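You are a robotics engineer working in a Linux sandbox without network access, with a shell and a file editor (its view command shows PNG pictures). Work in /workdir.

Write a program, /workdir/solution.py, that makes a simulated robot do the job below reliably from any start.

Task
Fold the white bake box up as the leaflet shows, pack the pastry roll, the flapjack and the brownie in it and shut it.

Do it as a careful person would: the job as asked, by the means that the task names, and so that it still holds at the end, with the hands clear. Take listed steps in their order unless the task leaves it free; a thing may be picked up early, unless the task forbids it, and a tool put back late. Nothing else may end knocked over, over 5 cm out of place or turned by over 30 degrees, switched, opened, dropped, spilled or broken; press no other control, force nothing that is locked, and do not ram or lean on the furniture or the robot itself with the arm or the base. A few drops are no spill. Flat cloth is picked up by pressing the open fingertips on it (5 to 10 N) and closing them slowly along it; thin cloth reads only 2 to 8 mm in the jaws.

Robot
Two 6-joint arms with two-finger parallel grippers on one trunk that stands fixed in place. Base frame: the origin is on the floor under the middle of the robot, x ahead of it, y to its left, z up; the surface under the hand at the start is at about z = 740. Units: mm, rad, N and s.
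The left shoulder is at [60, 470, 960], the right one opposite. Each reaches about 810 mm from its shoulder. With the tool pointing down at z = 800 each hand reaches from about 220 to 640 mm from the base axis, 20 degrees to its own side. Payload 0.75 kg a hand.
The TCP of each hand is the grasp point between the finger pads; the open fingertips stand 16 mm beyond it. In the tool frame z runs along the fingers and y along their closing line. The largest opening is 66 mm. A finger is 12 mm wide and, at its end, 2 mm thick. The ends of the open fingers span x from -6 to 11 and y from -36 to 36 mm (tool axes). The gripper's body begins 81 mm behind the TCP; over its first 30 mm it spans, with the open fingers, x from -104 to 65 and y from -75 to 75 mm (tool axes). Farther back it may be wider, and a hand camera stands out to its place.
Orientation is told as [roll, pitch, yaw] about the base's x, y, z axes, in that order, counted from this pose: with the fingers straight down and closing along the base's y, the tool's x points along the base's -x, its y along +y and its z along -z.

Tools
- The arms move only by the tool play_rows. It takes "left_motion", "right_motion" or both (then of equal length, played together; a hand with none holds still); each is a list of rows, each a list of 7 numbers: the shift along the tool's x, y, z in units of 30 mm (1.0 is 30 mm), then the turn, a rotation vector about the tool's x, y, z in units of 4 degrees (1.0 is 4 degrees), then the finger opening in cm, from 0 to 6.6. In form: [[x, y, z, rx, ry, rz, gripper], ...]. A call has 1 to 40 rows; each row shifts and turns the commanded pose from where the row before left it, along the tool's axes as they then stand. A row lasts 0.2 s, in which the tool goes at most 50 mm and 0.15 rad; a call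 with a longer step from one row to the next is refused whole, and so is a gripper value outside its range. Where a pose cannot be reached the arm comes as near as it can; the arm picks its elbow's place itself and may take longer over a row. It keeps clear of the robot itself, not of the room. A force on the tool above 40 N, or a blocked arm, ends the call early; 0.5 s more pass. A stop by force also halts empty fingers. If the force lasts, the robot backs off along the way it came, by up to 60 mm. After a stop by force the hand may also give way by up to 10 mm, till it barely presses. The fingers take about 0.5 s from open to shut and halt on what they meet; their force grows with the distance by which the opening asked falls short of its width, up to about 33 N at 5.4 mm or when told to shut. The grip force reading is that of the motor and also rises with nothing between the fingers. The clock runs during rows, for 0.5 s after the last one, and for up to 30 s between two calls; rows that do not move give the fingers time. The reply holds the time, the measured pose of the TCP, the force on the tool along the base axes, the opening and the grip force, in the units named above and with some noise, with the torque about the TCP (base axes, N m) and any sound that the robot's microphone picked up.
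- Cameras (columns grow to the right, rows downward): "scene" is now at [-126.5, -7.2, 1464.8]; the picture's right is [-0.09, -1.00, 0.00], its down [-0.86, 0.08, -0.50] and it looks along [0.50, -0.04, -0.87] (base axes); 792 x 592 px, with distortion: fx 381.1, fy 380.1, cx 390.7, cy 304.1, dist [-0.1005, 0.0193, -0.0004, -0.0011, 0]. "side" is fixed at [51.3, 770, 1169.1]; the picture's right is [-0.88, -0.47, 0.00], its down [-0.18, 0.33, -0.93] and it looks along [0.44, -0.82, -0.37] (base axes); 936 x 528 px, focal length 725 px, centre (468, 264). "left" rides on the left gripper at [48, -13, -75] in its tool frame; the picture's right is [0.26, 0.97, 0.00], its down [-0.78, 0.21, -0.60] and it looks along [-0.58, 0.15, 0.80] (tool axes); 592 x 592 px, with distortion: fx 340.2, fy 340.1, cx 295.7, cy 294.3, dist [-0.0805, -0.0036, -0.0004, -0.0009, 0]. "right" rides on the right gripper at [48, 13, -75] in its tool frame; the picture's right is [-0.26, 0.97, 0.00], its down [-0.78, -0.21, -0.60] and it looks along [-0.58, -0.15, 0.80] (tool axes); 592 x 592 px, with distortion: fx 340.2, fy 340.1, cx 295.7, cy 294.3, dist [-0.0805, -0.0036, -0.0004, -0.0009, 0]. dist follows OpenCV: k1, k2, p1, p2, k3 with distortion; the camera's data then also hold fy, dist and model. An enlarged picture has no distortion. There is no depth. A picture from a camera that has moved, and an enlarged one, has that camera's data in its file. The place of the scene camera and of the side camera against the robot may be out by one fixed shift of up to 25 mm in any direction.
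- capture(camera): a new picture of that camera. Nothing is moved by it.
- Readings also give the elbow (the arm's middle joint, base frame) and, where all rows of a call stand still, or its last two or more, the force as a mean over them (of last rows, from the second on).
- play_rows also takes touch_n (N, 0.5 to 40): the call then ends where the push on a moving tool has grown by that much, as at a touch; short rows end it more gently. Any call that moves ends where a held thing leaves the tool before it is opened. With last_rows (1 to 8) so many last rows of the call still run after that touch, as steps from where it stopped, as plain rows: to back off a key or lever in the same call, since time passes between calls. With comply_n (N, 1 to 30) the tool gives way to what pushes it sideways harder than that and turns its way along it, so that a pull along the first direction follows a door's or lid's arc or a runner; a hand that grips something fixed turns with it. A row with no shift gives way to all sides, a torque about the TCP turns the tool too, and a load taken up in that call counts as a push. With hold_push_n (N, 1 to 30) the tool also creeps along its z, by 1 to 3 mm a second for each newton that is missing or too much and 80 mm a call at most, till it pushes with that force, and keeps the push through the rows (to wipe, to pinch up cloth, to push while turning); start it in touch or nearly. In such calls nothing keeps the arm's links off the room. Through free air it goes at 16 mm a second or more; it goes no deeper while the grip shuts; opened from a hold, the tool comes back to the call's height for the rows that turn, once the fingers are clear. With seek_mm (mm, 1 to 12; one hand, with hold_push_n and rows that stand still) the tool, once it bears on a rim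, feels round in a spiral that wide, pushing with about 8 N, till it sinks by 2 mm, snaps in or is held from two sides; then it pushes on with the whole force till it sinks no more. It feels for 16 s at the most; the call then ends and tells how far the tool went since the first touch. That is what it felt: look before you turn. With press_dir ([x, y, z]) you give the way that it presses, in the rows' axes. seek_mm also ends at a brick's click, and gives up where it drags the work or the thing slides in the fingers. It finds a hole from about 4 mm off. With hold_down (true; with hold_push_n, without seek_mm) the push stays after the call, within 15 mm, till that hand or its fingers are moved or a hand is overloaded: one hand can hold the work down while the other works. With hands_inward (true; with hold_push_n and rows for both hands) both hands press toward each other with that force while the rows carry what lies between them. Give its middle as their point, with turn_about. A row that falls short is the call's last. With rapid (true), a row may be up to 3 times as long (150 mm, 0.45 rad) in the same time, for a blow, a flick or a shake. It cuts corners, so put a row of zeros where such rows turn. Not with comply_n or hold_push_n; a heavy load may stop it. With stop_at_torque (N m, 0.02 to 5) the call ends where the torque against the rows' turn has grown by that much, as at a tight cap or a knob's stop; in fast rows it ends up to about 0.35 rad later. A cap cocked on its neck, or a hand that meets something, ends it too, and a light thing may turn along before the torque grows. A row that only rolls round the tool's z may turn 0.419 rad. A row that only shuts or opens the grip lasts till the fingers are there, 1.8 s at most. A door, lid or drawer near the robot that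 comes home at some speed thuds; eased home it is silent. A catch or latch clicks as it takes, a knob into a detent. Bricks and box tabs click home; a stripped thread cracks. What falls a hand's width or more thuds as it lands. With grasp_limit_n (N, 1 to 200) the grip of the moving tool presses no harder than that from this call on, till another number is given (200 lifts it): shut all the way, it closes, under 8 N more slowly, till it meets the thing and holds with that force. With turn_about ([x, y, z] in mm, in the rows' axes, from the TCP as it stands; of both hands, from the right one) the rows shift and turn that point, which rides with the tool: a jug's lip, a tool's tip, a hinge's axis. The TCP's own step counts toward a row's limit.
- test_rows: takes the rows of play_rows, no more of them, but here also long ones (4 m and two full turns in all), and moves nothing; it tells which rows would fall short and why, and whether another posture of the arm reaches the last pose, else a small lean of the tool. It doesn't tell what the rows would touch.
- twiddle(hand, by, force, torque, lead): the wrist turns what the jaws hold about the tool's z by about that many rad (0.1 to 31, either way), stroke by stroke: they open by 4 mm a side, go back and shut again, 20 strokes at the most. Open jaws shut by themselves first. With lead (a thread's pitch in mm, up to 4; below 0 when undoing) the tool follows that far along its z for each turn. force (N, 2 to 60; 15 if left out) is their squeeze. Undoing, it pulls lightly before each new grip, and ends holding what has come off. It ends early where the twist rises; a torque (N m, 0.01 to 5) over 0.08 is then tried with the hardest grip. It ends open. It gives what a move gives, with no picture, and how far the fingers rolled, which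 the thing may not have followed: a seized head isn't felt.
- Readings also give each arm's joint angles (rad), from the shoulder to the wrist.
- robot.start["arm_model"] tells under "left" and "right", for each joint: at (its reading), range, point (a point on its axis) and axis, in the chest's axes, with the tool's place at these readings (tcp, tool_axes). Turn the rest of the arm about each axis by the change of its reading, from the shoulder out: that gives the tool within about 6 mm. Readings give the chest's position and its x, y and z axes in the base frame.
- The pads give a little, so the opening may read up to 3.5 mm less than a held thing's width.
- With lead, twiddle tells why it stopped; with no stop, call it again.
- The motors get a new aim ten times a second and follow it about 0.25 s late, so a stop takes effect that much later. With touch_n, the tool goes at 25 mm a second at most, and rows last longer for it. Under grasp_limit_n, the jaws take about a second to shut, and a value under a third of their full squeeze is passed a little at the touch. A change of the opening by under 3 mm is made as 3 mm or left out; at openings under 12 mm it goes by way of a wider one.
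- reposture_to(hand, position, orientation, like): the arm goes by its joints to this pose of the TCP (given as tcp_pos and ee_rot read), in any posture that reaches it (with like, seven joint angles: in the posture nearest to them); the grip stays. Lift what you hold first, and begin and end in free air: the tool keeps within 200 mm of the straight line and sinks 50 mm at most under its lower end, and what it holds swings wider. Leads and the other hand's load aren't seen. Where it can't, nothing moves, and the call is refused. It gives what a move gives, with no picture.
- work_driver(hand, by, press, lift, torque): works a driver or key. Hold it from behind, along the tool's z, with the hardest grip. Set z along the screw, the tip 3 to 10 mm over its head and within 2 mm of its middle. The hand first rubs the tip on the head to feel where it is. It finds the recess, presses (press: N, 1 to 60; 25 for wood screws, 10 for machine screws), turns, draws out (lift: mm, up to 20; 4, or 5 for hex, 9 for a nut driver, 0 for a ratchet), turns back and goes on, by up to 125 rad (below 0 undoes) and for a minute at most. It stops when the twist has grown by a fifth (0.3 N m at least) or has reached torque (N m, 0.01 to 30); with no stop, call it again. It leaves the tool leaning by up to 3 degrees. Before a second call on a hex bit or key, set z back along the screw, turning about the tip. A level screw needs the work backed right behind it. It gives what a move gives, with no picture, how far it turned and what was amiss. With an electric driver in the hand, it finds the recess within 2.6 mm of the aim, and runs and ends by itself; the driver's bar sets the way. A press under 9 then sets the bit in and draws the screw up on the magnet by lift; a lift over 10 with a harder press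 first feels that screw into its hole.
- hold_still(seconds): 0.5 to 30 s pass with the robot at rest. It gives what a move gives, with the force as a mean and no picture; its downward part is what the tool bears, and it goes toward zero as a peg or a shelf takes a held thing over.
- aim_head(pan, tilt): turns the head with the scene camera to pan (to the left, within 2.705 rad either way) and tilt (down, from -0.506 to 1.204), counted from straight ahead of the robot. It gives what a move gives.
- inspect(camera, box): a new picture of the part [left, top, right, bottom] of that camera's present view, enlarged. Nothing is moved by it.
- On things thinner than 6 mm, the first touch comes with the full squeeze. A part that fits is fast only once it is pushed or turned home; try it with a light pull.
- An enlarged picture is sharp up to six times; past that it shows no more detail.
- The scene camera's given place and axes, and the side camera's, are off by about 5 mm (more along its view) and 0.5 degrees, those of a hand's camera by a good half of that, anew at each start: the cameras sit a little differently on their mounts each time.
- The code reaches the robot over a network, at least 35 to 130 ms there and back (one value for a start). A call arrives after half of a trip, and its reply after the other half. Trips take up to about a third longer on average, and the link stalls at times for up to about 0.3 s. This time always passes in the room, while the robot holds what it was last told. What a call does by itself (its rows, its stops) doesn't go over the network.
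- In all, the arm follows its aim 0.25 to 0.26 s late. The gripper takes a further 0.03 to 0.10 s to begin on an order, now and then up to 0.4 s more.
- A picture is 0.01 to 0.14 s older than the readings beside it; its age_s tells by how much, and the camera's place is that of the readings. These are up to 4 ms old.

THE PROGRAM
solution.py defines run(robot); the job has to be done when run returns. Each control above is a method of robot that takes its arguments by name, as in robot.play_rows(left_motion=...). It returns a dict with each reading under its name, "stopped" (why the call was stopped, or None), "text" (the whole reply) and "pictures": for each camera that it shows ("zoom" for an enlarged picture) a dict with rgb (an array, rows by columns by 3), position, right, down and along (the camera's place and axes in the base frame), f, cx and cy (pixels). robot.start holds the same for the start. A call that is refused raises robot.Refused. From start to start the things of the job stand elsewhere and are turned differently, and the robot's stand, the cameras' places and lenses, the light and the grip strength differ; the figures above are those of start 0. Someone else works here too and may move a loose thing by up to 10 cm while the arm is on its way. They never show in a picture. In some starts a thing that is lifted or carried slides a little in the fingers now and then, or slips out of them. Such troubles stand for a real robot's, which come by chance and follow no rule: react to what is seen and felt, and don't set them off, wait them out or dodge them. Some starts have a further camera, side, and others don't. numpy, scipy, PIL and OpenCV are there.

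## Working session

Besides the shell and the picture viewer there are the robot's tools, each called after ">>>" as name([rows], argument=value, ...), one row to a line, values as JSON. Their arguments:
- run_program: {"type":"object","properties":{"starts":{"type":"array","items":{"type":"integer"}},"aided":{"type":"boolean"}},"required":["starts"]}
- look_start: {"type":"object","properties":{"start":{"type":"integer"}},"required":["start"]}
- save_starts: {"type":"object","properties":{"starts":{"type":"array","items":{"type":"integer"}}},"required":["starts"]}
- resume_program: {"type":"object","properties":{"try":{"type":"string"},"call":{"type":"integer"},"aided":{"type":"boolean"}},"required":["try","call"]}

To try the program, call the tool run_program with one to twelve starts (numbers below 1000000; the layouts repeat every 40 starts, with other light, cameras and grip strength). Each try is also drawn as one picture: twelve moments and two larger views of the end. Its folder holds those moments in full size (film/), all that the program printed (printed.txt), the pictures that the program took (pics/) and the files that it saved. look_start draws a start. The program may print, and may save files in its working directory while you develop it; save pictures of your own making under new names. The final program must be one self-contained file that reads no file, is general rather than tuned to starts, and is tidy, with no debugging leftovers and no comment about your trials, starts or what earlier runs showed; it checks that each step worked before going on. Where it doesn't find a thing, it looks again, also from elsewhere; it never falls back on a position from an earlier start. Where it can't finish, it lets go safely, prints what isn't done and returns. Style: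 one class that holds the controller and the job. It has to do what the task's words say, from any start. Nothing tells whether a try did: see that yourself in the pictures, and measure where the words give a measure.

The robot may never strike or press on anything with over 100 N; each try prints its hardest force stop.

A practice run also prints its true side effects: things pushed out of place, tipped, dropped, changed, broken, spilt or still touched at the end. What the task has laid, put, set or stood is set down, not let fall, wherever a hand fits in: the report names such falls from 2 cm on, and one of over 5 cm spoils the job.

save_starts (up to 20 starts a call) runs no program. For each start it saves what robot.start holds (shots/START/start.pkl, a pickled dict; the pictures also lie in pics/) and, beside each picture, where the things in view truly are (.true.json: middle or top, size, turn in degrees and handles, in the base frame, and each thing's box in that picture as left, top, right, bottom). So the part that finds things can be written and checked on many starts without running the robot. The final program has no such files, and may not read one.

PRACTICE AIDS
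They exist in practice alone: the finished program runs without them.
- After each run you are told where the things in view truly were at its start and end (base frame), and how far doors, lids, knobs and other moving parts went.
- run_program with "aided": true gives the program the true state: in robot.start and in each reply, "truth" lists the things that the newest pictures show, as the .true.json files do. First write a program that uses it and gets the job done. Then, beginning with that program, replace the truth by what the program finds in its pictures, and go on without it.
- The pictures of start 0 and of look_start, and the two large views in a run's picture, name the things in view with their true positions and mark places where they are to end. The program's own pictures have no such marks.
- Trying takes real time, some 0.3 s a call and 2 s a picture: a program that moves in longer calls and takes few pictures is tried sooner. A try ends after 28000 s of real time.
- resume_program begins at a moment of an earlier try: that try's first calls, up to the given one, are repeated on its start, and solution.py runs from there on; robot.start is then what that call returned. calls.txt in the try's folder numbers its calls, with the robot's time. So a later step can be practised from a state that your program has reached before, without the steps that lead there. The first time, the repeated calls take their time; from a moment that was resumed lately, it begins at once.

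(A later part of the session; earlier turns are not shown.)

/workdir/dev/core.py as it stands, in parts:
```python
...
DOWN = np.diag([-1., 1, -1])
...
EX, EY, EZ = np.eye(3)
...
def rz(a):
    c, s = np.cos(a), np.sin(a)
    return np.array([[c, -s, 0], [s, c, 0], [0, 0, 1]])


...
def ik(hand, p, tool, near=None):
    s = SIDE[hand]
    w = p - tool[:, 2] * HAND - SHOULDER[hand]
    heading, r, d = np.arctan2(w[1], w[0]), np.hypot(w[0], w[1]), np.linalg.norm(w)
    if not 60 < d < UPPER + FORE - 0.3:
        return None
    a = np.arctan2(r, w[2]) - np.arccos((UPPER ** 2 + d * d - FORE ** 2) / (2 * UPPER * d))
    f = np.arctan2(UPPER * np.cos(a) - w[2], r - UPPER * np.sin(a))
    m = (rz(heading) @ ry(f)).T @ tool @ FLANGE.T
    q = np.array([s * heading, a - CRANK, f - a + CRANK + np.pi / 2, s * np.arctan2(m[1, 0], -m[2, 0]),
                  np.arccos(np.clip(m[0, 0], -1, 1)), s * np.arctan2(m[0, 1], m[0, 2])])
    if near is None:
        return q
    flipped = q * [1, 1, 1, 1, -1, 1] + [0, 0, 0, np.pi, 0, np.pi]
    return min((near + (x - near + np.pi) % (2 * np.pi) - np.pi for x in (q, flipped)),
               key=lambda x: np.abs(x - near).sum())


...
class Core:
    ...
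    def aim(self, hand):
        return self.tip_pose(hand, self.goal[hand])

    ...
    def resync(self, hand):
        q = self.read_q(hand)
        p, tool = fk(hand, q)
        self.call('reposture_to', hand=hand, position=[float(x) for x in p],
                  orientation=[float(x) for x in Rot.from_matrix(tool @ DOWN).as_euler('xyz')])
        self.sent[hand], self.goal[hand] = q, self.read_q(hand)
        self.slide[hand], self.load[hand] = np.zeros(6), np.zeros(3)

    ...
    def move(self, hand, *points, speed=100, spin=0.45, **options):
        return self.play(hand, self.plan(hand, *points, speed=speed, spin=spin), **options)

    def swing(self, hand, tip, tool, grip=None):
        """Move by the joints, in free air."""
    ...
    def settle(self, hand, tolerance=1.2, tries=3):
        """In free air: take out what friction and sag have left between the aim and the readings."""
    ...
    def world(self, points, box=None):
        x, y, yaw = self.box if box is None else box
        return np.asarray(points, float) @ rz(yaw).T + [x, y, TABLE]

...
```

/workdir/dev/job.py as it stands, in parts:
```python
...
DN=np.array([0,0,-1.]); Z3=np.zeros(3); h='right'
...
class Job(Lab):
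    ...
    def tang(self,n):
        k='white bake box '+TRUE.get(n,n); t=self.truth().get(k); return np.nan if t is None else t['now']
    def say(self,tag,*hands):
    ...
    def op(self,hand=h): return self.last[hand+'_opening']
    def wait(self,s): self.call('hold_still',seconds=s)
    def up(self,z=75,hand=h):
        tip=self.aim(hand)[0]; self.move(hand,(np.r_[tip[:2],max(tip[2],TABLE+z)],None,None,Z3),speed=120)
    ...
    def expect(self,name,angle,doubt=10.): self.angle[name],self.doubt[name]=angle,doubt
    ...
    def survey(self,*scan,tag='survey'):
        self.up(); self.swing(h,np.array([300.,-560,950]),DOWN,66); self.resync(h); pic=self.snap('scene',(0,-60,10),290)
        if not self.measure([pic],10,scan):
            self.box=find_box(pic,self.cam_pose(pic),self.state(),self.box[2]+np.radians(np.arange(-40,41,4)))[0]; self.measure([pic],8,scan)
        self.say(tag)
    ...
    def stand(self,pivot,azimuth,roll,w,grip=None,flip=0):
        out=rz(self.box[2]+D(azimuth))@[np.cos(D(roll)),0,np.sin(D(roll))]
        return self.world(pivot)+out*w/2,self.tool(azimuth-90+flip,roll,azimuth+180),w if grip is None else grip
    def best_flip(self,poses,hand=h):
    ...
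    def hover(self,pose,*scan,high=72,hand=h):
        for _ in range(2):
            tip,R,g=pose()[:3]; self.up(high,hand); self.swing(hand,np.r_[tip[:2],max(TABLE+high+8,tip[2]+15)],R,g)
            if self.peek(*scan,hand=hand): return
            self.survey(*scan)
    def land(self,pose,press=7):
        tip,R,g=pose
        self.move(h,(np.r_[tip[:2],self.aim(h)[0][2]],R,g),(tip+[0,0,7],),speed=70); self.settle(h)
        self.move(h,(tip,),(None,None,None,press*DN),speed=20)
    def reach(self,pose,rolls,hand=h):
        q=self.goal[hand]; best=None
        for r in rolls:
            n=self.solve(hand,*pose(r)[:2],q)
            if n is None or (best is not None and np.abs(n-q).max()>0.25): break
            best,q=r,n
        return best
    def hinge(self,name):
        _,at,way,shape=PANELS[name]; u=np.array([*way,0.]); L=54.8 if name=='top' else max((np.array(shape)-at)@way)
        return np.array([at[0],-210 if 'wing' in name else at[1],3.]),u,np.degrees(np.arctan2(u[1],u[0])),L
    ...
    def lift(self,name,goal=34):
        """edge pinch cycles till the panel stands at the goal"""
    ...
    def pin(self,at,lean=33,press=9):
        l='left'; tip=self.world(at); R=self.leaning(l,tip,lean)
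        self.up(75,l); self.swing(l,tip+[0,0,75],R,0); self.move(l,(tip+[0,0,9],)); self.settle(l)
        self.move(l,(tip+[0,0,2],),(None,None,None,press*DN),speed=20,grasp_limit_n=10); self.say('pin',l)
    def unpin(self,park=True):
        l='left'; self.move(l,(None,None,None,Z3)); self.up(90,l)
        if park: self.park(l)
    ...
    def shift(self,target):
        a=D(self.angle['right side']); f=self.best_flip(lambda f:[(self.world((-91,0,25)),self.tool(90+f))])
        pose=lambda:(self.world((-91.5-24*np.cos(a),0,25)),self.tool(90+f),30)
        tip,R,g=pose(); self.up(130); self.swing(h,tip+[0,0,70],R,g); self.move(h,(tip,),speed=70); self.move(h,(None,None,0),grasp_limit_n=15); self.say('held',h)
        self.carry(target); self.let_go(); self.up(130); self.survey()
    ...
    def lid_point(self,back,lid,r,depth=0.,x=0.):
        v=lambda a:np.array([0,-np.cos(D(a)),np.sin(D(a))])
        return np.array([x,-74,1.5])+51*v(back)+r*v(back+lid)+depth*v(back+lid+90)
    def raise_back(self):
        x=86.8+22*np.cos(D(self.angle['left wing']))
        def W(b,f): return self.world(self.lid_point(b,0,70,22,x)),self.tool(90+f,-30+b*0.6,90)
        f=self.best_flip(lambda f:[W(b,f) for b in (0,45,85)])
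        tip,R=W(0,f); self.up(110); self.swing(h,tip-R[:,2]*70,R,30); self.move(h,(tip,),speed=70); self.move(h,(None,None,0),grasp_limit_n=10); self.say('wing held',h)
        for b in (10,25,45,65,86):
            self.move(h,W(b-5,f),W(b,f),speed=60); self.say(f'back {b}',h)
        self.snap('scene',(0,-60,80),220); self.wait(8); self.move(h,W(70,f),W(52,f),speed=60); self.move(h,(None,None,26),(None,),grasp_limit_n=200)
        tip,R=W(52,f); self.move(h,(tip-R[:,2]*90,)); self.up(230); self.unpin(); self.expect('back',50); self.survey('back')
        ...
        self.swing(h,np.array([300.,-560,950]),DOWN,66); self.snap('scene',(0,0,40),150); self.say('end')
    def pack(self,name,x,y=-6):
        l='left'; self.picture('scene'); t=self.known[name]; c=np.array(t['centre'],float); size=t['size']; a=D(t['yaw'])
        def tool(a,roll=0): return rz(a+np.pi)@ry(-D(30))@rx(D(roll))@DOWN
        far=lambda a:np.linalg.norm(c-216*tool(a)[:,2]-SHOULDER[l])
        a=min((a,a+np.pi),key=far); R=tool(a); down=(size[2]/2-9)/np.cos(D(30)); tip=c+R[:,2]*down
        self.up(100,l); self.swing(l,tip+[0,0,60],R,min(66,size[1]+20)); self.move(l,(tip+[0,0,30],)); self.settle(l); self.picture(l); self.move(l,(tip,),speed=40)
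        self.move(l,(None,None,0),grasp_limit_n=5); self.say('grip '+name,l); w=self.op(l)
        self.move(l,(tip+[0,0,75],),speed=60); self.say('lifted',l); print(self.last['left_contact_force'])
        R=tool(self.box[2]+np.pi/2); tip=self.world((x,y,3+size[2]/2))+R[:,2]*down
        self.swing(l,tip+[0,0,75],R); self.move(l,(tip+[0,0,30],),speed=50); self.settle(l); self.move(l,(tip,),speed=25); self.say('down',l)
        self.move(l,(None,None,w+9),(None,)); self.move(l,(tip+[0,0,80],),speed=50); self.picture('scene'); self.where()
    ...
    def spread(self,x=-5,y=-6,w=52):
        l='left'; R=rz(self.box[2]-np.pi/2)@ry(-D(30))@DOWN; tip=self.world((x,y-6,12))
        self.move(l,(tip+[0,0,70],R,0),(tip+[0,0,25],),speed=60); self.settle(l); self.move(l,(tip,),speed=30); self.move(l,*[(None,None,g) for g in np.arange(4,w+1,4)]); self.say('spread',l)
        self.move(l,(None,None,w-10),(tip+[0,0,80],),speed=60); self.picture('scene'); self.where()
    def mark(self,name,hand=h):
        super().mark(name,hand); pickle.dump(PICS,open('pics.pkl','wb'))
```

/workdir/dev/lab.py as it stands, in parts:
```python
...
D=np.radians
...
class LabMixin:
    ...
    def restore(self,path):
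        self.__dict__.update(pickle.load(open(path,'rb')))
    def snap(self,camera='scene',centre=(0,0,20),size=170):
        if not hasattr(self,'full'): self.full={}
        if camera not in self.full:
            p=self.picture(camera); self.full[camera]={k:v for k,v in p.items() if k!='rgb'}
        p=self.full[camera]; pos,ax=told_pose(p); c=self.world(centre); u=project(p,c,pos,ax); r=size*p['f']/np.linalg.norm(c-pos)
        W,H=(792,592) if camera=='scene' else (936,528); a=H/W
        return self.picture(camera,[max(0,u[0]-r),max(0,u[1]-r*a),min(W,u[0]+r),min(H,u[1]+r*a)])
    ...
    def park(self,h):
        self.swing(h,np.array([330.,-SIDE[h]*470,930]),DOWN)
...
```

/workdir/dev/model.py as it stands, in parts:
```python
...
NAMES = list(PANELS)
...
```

```bash
cd /workdir; python - <<'E'
s=open('dev/core.py').read()
s=s.replace("""    if near is None:
        return q
    flipped = q * [1, 1, 1, 1, -1, 1] + [0, 0, 0, np.pi, 0, np.pi]
""","""    flipped = q * [1, 1, 1, 1, -1, 1] + [0, 0, 0, np.pi, 0, np.pi]
    if near is None:
        return q if abs(q[3]) < 2.4 else (flipped + np.pi) % (2 * np.pi) - np.pi
""")
open('dev/core.py','w').write(s)
s=open('dev/job.py').read()
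a=s.index("    def raise_back(self):"); b=s.index("    def pack(self")
s=s[:a]+'''    def stroke(self,name,peak,hold=8):
        o,u,azimuth,L=self.hinge(name)
        def edge(a): return -L*np.cos(D(a))-1.5*np.sin(D(a)),L*np.sin(D(a))-1.5*np.cos(D(a))-1.5
        def layout():
            a0=self.angle[name]; x,z=edge(a0); return a0,min(L+3,np.sqrt(63.5**2-z*z)+x)
        def at(a,most):
            x,z=edge(a); far=np.hypot(p-x,z); slope=np.degrees(np.arctan2(z,p-x)); roll=min(most,slope-np.degrees(np.arcsin(min(14/far,1))))
            by_edge=far*(np.cos(D(slope-roll))-0.095*np.sin(D(slope-roll))); by_tip=(p*np.sin(D(a))+1.5+1.5*np.cos(D(a)))/max(np.sin(D(a-roll)),0.1)
            return roll,by_edge if a<roll+85 else by_tip
        a0,p=layout(); f=self.best_flip(lambda f:[self.stand(o-u*p,azimuth,r,w,flip=f) for r,w in((10,66),(30,50),(40,30))])
        S=lambda r,w,g=None:self.stand(o-u*p,azimuth,r,w,g,f)
        self.hover(lambda:S(0,66),name); a0,p=layout(); r0,w0=at(a0,45); w0=min(66,w0+6)
        self.land(S(r0,w0),9); most=self.reach(lambda r:S(r,25),range(int(r0),47,2))-1; U=rz(self.box[2])@u
        log=f'{name} stroke est {a0:.0f} true {self.tang(name):.0f} p {p:.0f} most {most}'
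        for a in [*np.arange(a0+12,peak-8,20),peak]:
            r,w=at(a,most); self.move(h,(*S(r,w,w-1),(11+3*(a>110))*DN-2*U),spin=0.25,speed=20,grasp_limit_n=200); log+=f" [{a:.0f} r{r:.0f} w{w:.0f}: {self.tang(name):.0f}/{self.op():.0f}/{self.last['right_finger_force']:.0f}]"
        self.say(log,h); self.wait(hold); rest=0.59*peak; r,w=at(rest,most); w=min(66,w+7)
        self.move(h,(*S(r,w),6*DN),speed=30); self.move(h,(None,None,None,Z3)); self.up(); self.expect(name,rest,6); self.say('rest')
    def fold(self,name,peak):
        self.lift(name); self.stroke(name,peak)
    def raise_back(self):
        self.resync('left'); self.pin((-30,5,3),32,10); x=86.8+22*np.cos(D(self.angle['left wing']))
        def W(b,f): return self.world(self.lid_point(b,0,70,22,x)),self.tool(90+f,b-40,90)
        f=self.best_flip(lambda f:[W(b,f) for b in (0,40,74)])
        tip,R=W(0,f); self.up(110); self.swing(h,tip-R[:,2]*80,R,30); self.move(h,(tip,),speed=70); self.move(h,(None,None,0),grasp_limit_n=10); self.say('wing held',h)
        self.move(h,*[W(b,f) for b in np.linspace(0,74,11)],speed=60); self.say('back',h)
        self.wait(8); self.move(h,*[W(b,f) for b in np.linspace(74,44,5)],speed=60); self.move(h,(None,None,26),(None,),grasp_limit_n=200)
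        tip,R=W(44,f); self.move(h,(tip-R[:,2]*90,)); self.up(230); self.unpin(); self.expect('back',43); self.survey('back')
    def shut(self):
        b0=self.angle['back']; l='left'; back=rz(self.box[2])@EY; f0=self.angle['flap']
        stop=self.world((0,81,40)); R=self.tool(-90,48,90)
        self.resync(l); self.swing(l,stop+back*25+50*EZ,R,40); self.move(l,(stop+back*12,),(stop,),speed=50); self.settle(l); self.say('stop',l)
        def S(b,lid,r,lean,off=3): return self.world(self.lid_point(b,lid,r,-off)),self.tool(270,lean,-90),50
        def F(lid,f,d,off=4.5):
            a=D(lid+f-90); return (self.world(self.lid_point(90,lid,138.2)+d*np.array([0,np.cos(a),-np.sin(a)])+off*np.array([0,np.sin(a),np.cos(a)])),)
        tip,R,g=S(b0,0,118,min(70,115-b0),22); self.swing(h,tip+rz(self.box[2])@[0,-60,40],R,g); self.move(h,(tip,)); self.settle(h)
        for p in ((b0,0,118,min(70,115-b0)),(70,0,114,55),(90,0,110,48),(90,12,106,46),(90,25,102,44),(90,48,98,42),(90,58,96,42)):
            self.move(h,(*S(*p),(p[1]>40)*2*DN),speed=50); self.say(f'shut {p[0]:.0f} {p[1]}',h)
        self.move(l,(stop+back*25,),(F(58,f0,27,18)[0]+back*15,),F(58,f0,27,12)); self.settle(l); self.snap('scene',(0,30,70),150)
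        for f in np.linspace(f0,106,4):
            self.move(l,F(58,f,27),speed=30); self.say(f'flap {f:.0f}',l)
        self.snap('scene',(0,30,70),150)
        for lid in (63,68,72,76):
            self.move(l,F(lid,106,26),speed=30); self.move(h,(*S(90,lid,96,42),1*DN),speed=30); self.say(f'lid {lid}',l,h)
        self.snap('scene',(0,30,70),150)
        self.move(l,(self.aim(l)[0]+back*25+10*EZ,),speed=40); self.say('L off'); self.move(l,(self.aim(l)[0]+back*40+50*EZ,)); self.park(l)
        for p in ((90,82,98,30),(90,91,100,20)):
            self.move(h,(*S(*p),5*DN),speed=30); self.say(f'shut {p[0]:.0f} {p[1]}',h)
        self.move(h,(None,None,None,8*DN)); self.say('pressed',h); self.wait(10); self.move(h,(None,None,None,Z3)); self.up(200); self.say('released'); self.wait(10); self.say('later')
        self.swing(h,np.array([300.,-560,950]),DOWN,66); self.snap('scene',(0,0,40),150); self.say('end')
'''+s[b:]
open('dev/job.py','w').write(s)
E
cat > solution.py <<'E'
import sys; sys.path.insert(0,'/workdir/dev')
from job import *
def run(robot):
    j=Job(robot); j.restore('/workdir/runs/038_start16/g.pkl')
    for n in NAMES[1:]:
        if j.angle[n]>60: j.expect(n,90,1.5)
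    j.fold('left wing',155); j.fold('right wing',155); j.mark('h'); j.fold('flap',108); j.survey(); j.mark('i')
    j.shift((360,-135,D(20))); j.raise_back(); j.mark('k')
    j.pack('flapjack',-40); j.pack('brownie',35); j.spread(); j.pack('pastry roll',-5); j.park('left'); j.survey(); j.mark('l')
    j.shut(); j.mark('m')
E
```

```text
(no output)
```

>>> resume_program(try="038_start16", call=468, aided=true)

```text
start 16: the program crashed; ended at 1264 s after 111 calls; force stops 0; side effects: none; picture: runs/043_start16/film.png
truly, at the start (base frame, mm): white bake box middle [400.0, -53.0, 741.0], turned -178.0 degrees; pastry roll middle [580.0, 286.0, 758.0], turned -76.0 degrees; white bake box inside top [400.0, -55.0, 743.0], turned -178.0 degrees; flapjack middle [506.0, 273.0, 755.0], turned -85.0 degrees; brownie middle [429.0, 260.0, 756.0], turned -72.0 degrees; white bake box right side middle [283.0, -56.0, 741.0], turned to 0.0 degrees (shut 90.0, open 0.0); white bake box back wall middle [403.0, -153.0, 741.0], turned to -0.0 degrees (shut 90.0, open 0.0); white bake box right back ear middle [286.0, -156.0, 741.0], turned to 0.0 degrees (shut 90.0, open 0.0); white bake box front wall middle [397.0, 47.0, 741.0], turned to -0.0 degrees (shut 90.0, open 0.0); white bake box right front ear middle [280.0, 43.0, 741.0], turned to -0.0 degrees (shut 90.0, open 0.0); white bake box wall top middle [396.0, 75.0, 741.0], turned to -0.0 degrees (shut 90.0, open 0.0); white bake box left side middle [517.0, -50.0, 741.0], turned to 0.0 degrees (shut 90.0, open 0.0); white bake box inner wall middle [396.0, 104.0, 741.0], turned to -0.0 degrees (shut 90.0, open 0.0); baking sheet middle [506.0, 273.0, 744.0], turned -80.0 degrees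; white bake box left back ear middle [520.0, -149.0, 741.0], turned to 0.0 degrees (shut 90.0, open 0.0); white bake box lid middle [405.0, -247.0, 741.0], turned to 0.0 degrees (shut 90.0, open 0.0)
truly, at the end (base frame, mm): white bake box middle [362.0, -116.0, 742.0], turned 176.0 degrees; pastry roll middle [580.0, 286.0, 758.0], turned -76.0 degrees; white bake box inside top [362.0, -117.0, 743.0], turned 176.0 degrees; flapjack middle [506.0, 273.0, 755.0], turned -85.0 degrees; brownie middle [429.0, 260.0, 756.0], turned -72.0 degrees; white bake box right lid wing middle [243.0, -306.0, 742.0], turned to 0.4 degrees (shut 90.0, open 0.0); white bake box lid middle [349.0, -309.0, 741.0], turned to 0.0 degrees (shut 90.0, open 0.0); white bake box lid flap middle [344.0, -399.0, 742.0], turned to 0.3 degrees (shut 90.0, open 0.0); white bake box right back ear middle [294.0, -183.0, 767.0], turned to 89.4 degrees (shut 90.0, open 0.0); white bake box back wall middle [355.0, -215.0, 741.0], turned to -0.0 degrees (shut 90.0, open 0.0); white bake box left lid wing middle [437.0, -318.0, 761.0], turned to 87.5 degrees (shut 90.0, open 0.0); white bake box right side middle [270.0, -110.0, 767.0], turned to 89.7 degrees (shut 90.0, open 0.0); white bake box left back ear middle [420.0, -190.0, 767.0], turned to 89.8 degrees (shut 90.0, open 0.0); white bake box left side middle [453.0, -121.0, 767.0], turned to 89.7 degrees (shut 90.0, open 0.0); white bake box inner wall middle [366.0, -49.0, 767.0], turned to 85.2 degrees (shut 90.0, open 0.0); orange t-shirt middle [534.0, 604.0, 775.0], its own corners (two of the hem, then the upper outer ends) [[594.0, 628.0, 741.0], [543.0, 581.0, 741.0], [428.0, 615.0, 741.0], [510.0, 643.0, 741.0]], the middle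 of its top edge [518.0, 625.0, 817.0], 17% lying open
truly, parts that move: white bake box right side turns from 90 (shut) to 0 (open) degrees: 0 at the start, 0 to 89.7 on the way, 89.7 at the end; white bake box back wall turns from 90 (shut) to 0 (open) degrees: -0 at the start, -0.1 to -0 on the way, -0 at the end; white bake box right back ear turns from 90 (shut) to 0 (open) degrees: 0 at the start, 0 to 89.5 on the way, 89.4 at the end; white bake box front wall turns from 90 (shut) to 0 (open) degrees: -0 at the start, -0 to -0 on the way, -0 at the end; white bake box right front ear turns from 90 (shut) to 0 (open) degrees: -0 at the start, -0 to -0 on the way, -0 at the end; white bake box wall top turns from 90 (shut) to 0 (open) degrees: -0 at the start, -0 to 94 on the way, 93.9 at the end; white bake box left side turns from 90 (shut) to 0 (open) degrees: 0 at the start, 0 to 89.7 on the way, 89.7 at the end; white bake box inner wall turns from 90 (shut) to 0 (open) degrees: -0 at the start, -0 to 85.2 on the way, 85.2 at the end
  <469> right joints allow a turn about the tool's z of: [3.316, -2.618]
  <469> stops so far: 1, the hardest at 40 N
  <472> taken
left wing est 0 true 0 limit 20 pinch 0/54/5 12/54/8 29/52/8 rest  14/62/0
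left wing est 11 true 14 limit 50 pinch 14/53/6 27/52/9 46/49/6 65/45/6 79/41/6 rest  40/61/0
[514] left wing stroke est 40 true 40 p 25 most 45 [52 r17 w58: 51/56/0] [72 r30 w52: 70/51/0] [92 r42 w45: 88/41/0] [112 r45 w33: 106/30/0] [132 r45 w19: 127/16/0] [155 r45 w11: 151/8/19]: box 362,-116,-4 t0 err 6,-1,1.3 in85(90) LS90 LFE90 LBE90 LW151(40) RS90 RBE89 | tip [  64. -215.    5.] e [-2. -5. -2.] w8 g19
[518] rest: box 362,-116,-4 t0 err 6,-1,1.2 to94(90) LW88(91)
  <523> right hand out of reach, approached as far as the arm can: row 6 (row 6: the arm would meet the robot's body; short by 10.0 mm and 0.0 rad)
right wing est 0 true 0 limit 20 pinch 0/50/0 rest  0/62/0
right wing est 0 true 0 limit 20 pinch 0/47/0 rest  0/62/0
right wing est 0 true 0 limit 20 pinch 0/50/0 rest  0/61/0
right wing est 0 true 0 limit 20 pinch 0/46/0 rest  0/62/0
right wing est -0 true 0 limit 20 pinch 0/47/0 rest  0/62/0
right wing est 0 true 0 limit 20 pinch 0/47/0 rest  0/62/0
Traceback (most recent call last):
  File "solution.py", line 7, in run
    j.fold('left wing',155); j.fold('right wing',155); j.mark('h'); j.fold('flap',108); j.survey(); j.mark('i')
                             ~~~~~~^^^^^^^^^^^^^^^^^^
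  File "/workdir/dev/job.py", line 242, in fold
    self.lift(name); self.stroke(name,peak)
    ~~~~~~~~~^^^^^^
  File "/workdir/dev/job.py", line 123, in lift
    raise RuntimeError('not lifted')
RuntimeError: not lifted
```

```bash
cd /workdir; ls; ls dev; wc -l dev/*.py solution.py; cat solution.py
```

```text
dev
geo.py
pics
rect.py
runs
shots
solution.py
start0
v
__pycache__
an1.py
an10.py
an11.py
an2.py
an3.py
an4.py
an5.py
an6.py
an7.py
an8.py
an9.py
core.py
fold.py
job.py
kin.py
lab.py
lay.py
m2.py
model.py
mont.py
probe.py
t1.py
vis0.py
   15 dev/an1.py
    9 dev/an10.py
   18 dev/an11.py
   17 dev/an2.py
   40 dev/an3.py
   28 dev/an4.py
   10 dev/an5.py
   48 dev/an6.py
   16 dev/an7.py
   27 dev/an8.py
   19 dev/an9.py
  438 dev/core.py
   81 dev/fold.py
  291 dev/job.py
   45 dev/kin.py
   72 dev/lab.py
   28 dev/lay.py
   11 dev/m2.py
  231 dev/model.py
   15 dev/mont.py
    1 dev/probe.py
   11 dev/t1.py
   61 dev/vis0.py
   10 solution.py
 1542 total
import sys; sys.path.insert(0,'/workdir/dev')
from job import *
def run(robot):
    j=Job(robot); j.restore('/workdir/runs/038_start16/g.pkl')
    for n in NAMES[1:]:
        if j.angle[n]>60: j.expect(n,90,1.5)
    j.fold('left wing',155); j.fold('right wing',155); j.mark('h'); j.fold('flap',108); j.survey(); j.mark('i')
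    j.shift((360,-135,D(20))); j.raise_back(); j.mark('k')
    j.pack('flapjack',-40); j.pack('brownie',35); j.spread(); j.pack('pastry roll',-5); j.park('left'); j.survey(); j.mark('l')
    j.shut(); j.mark('m')
```

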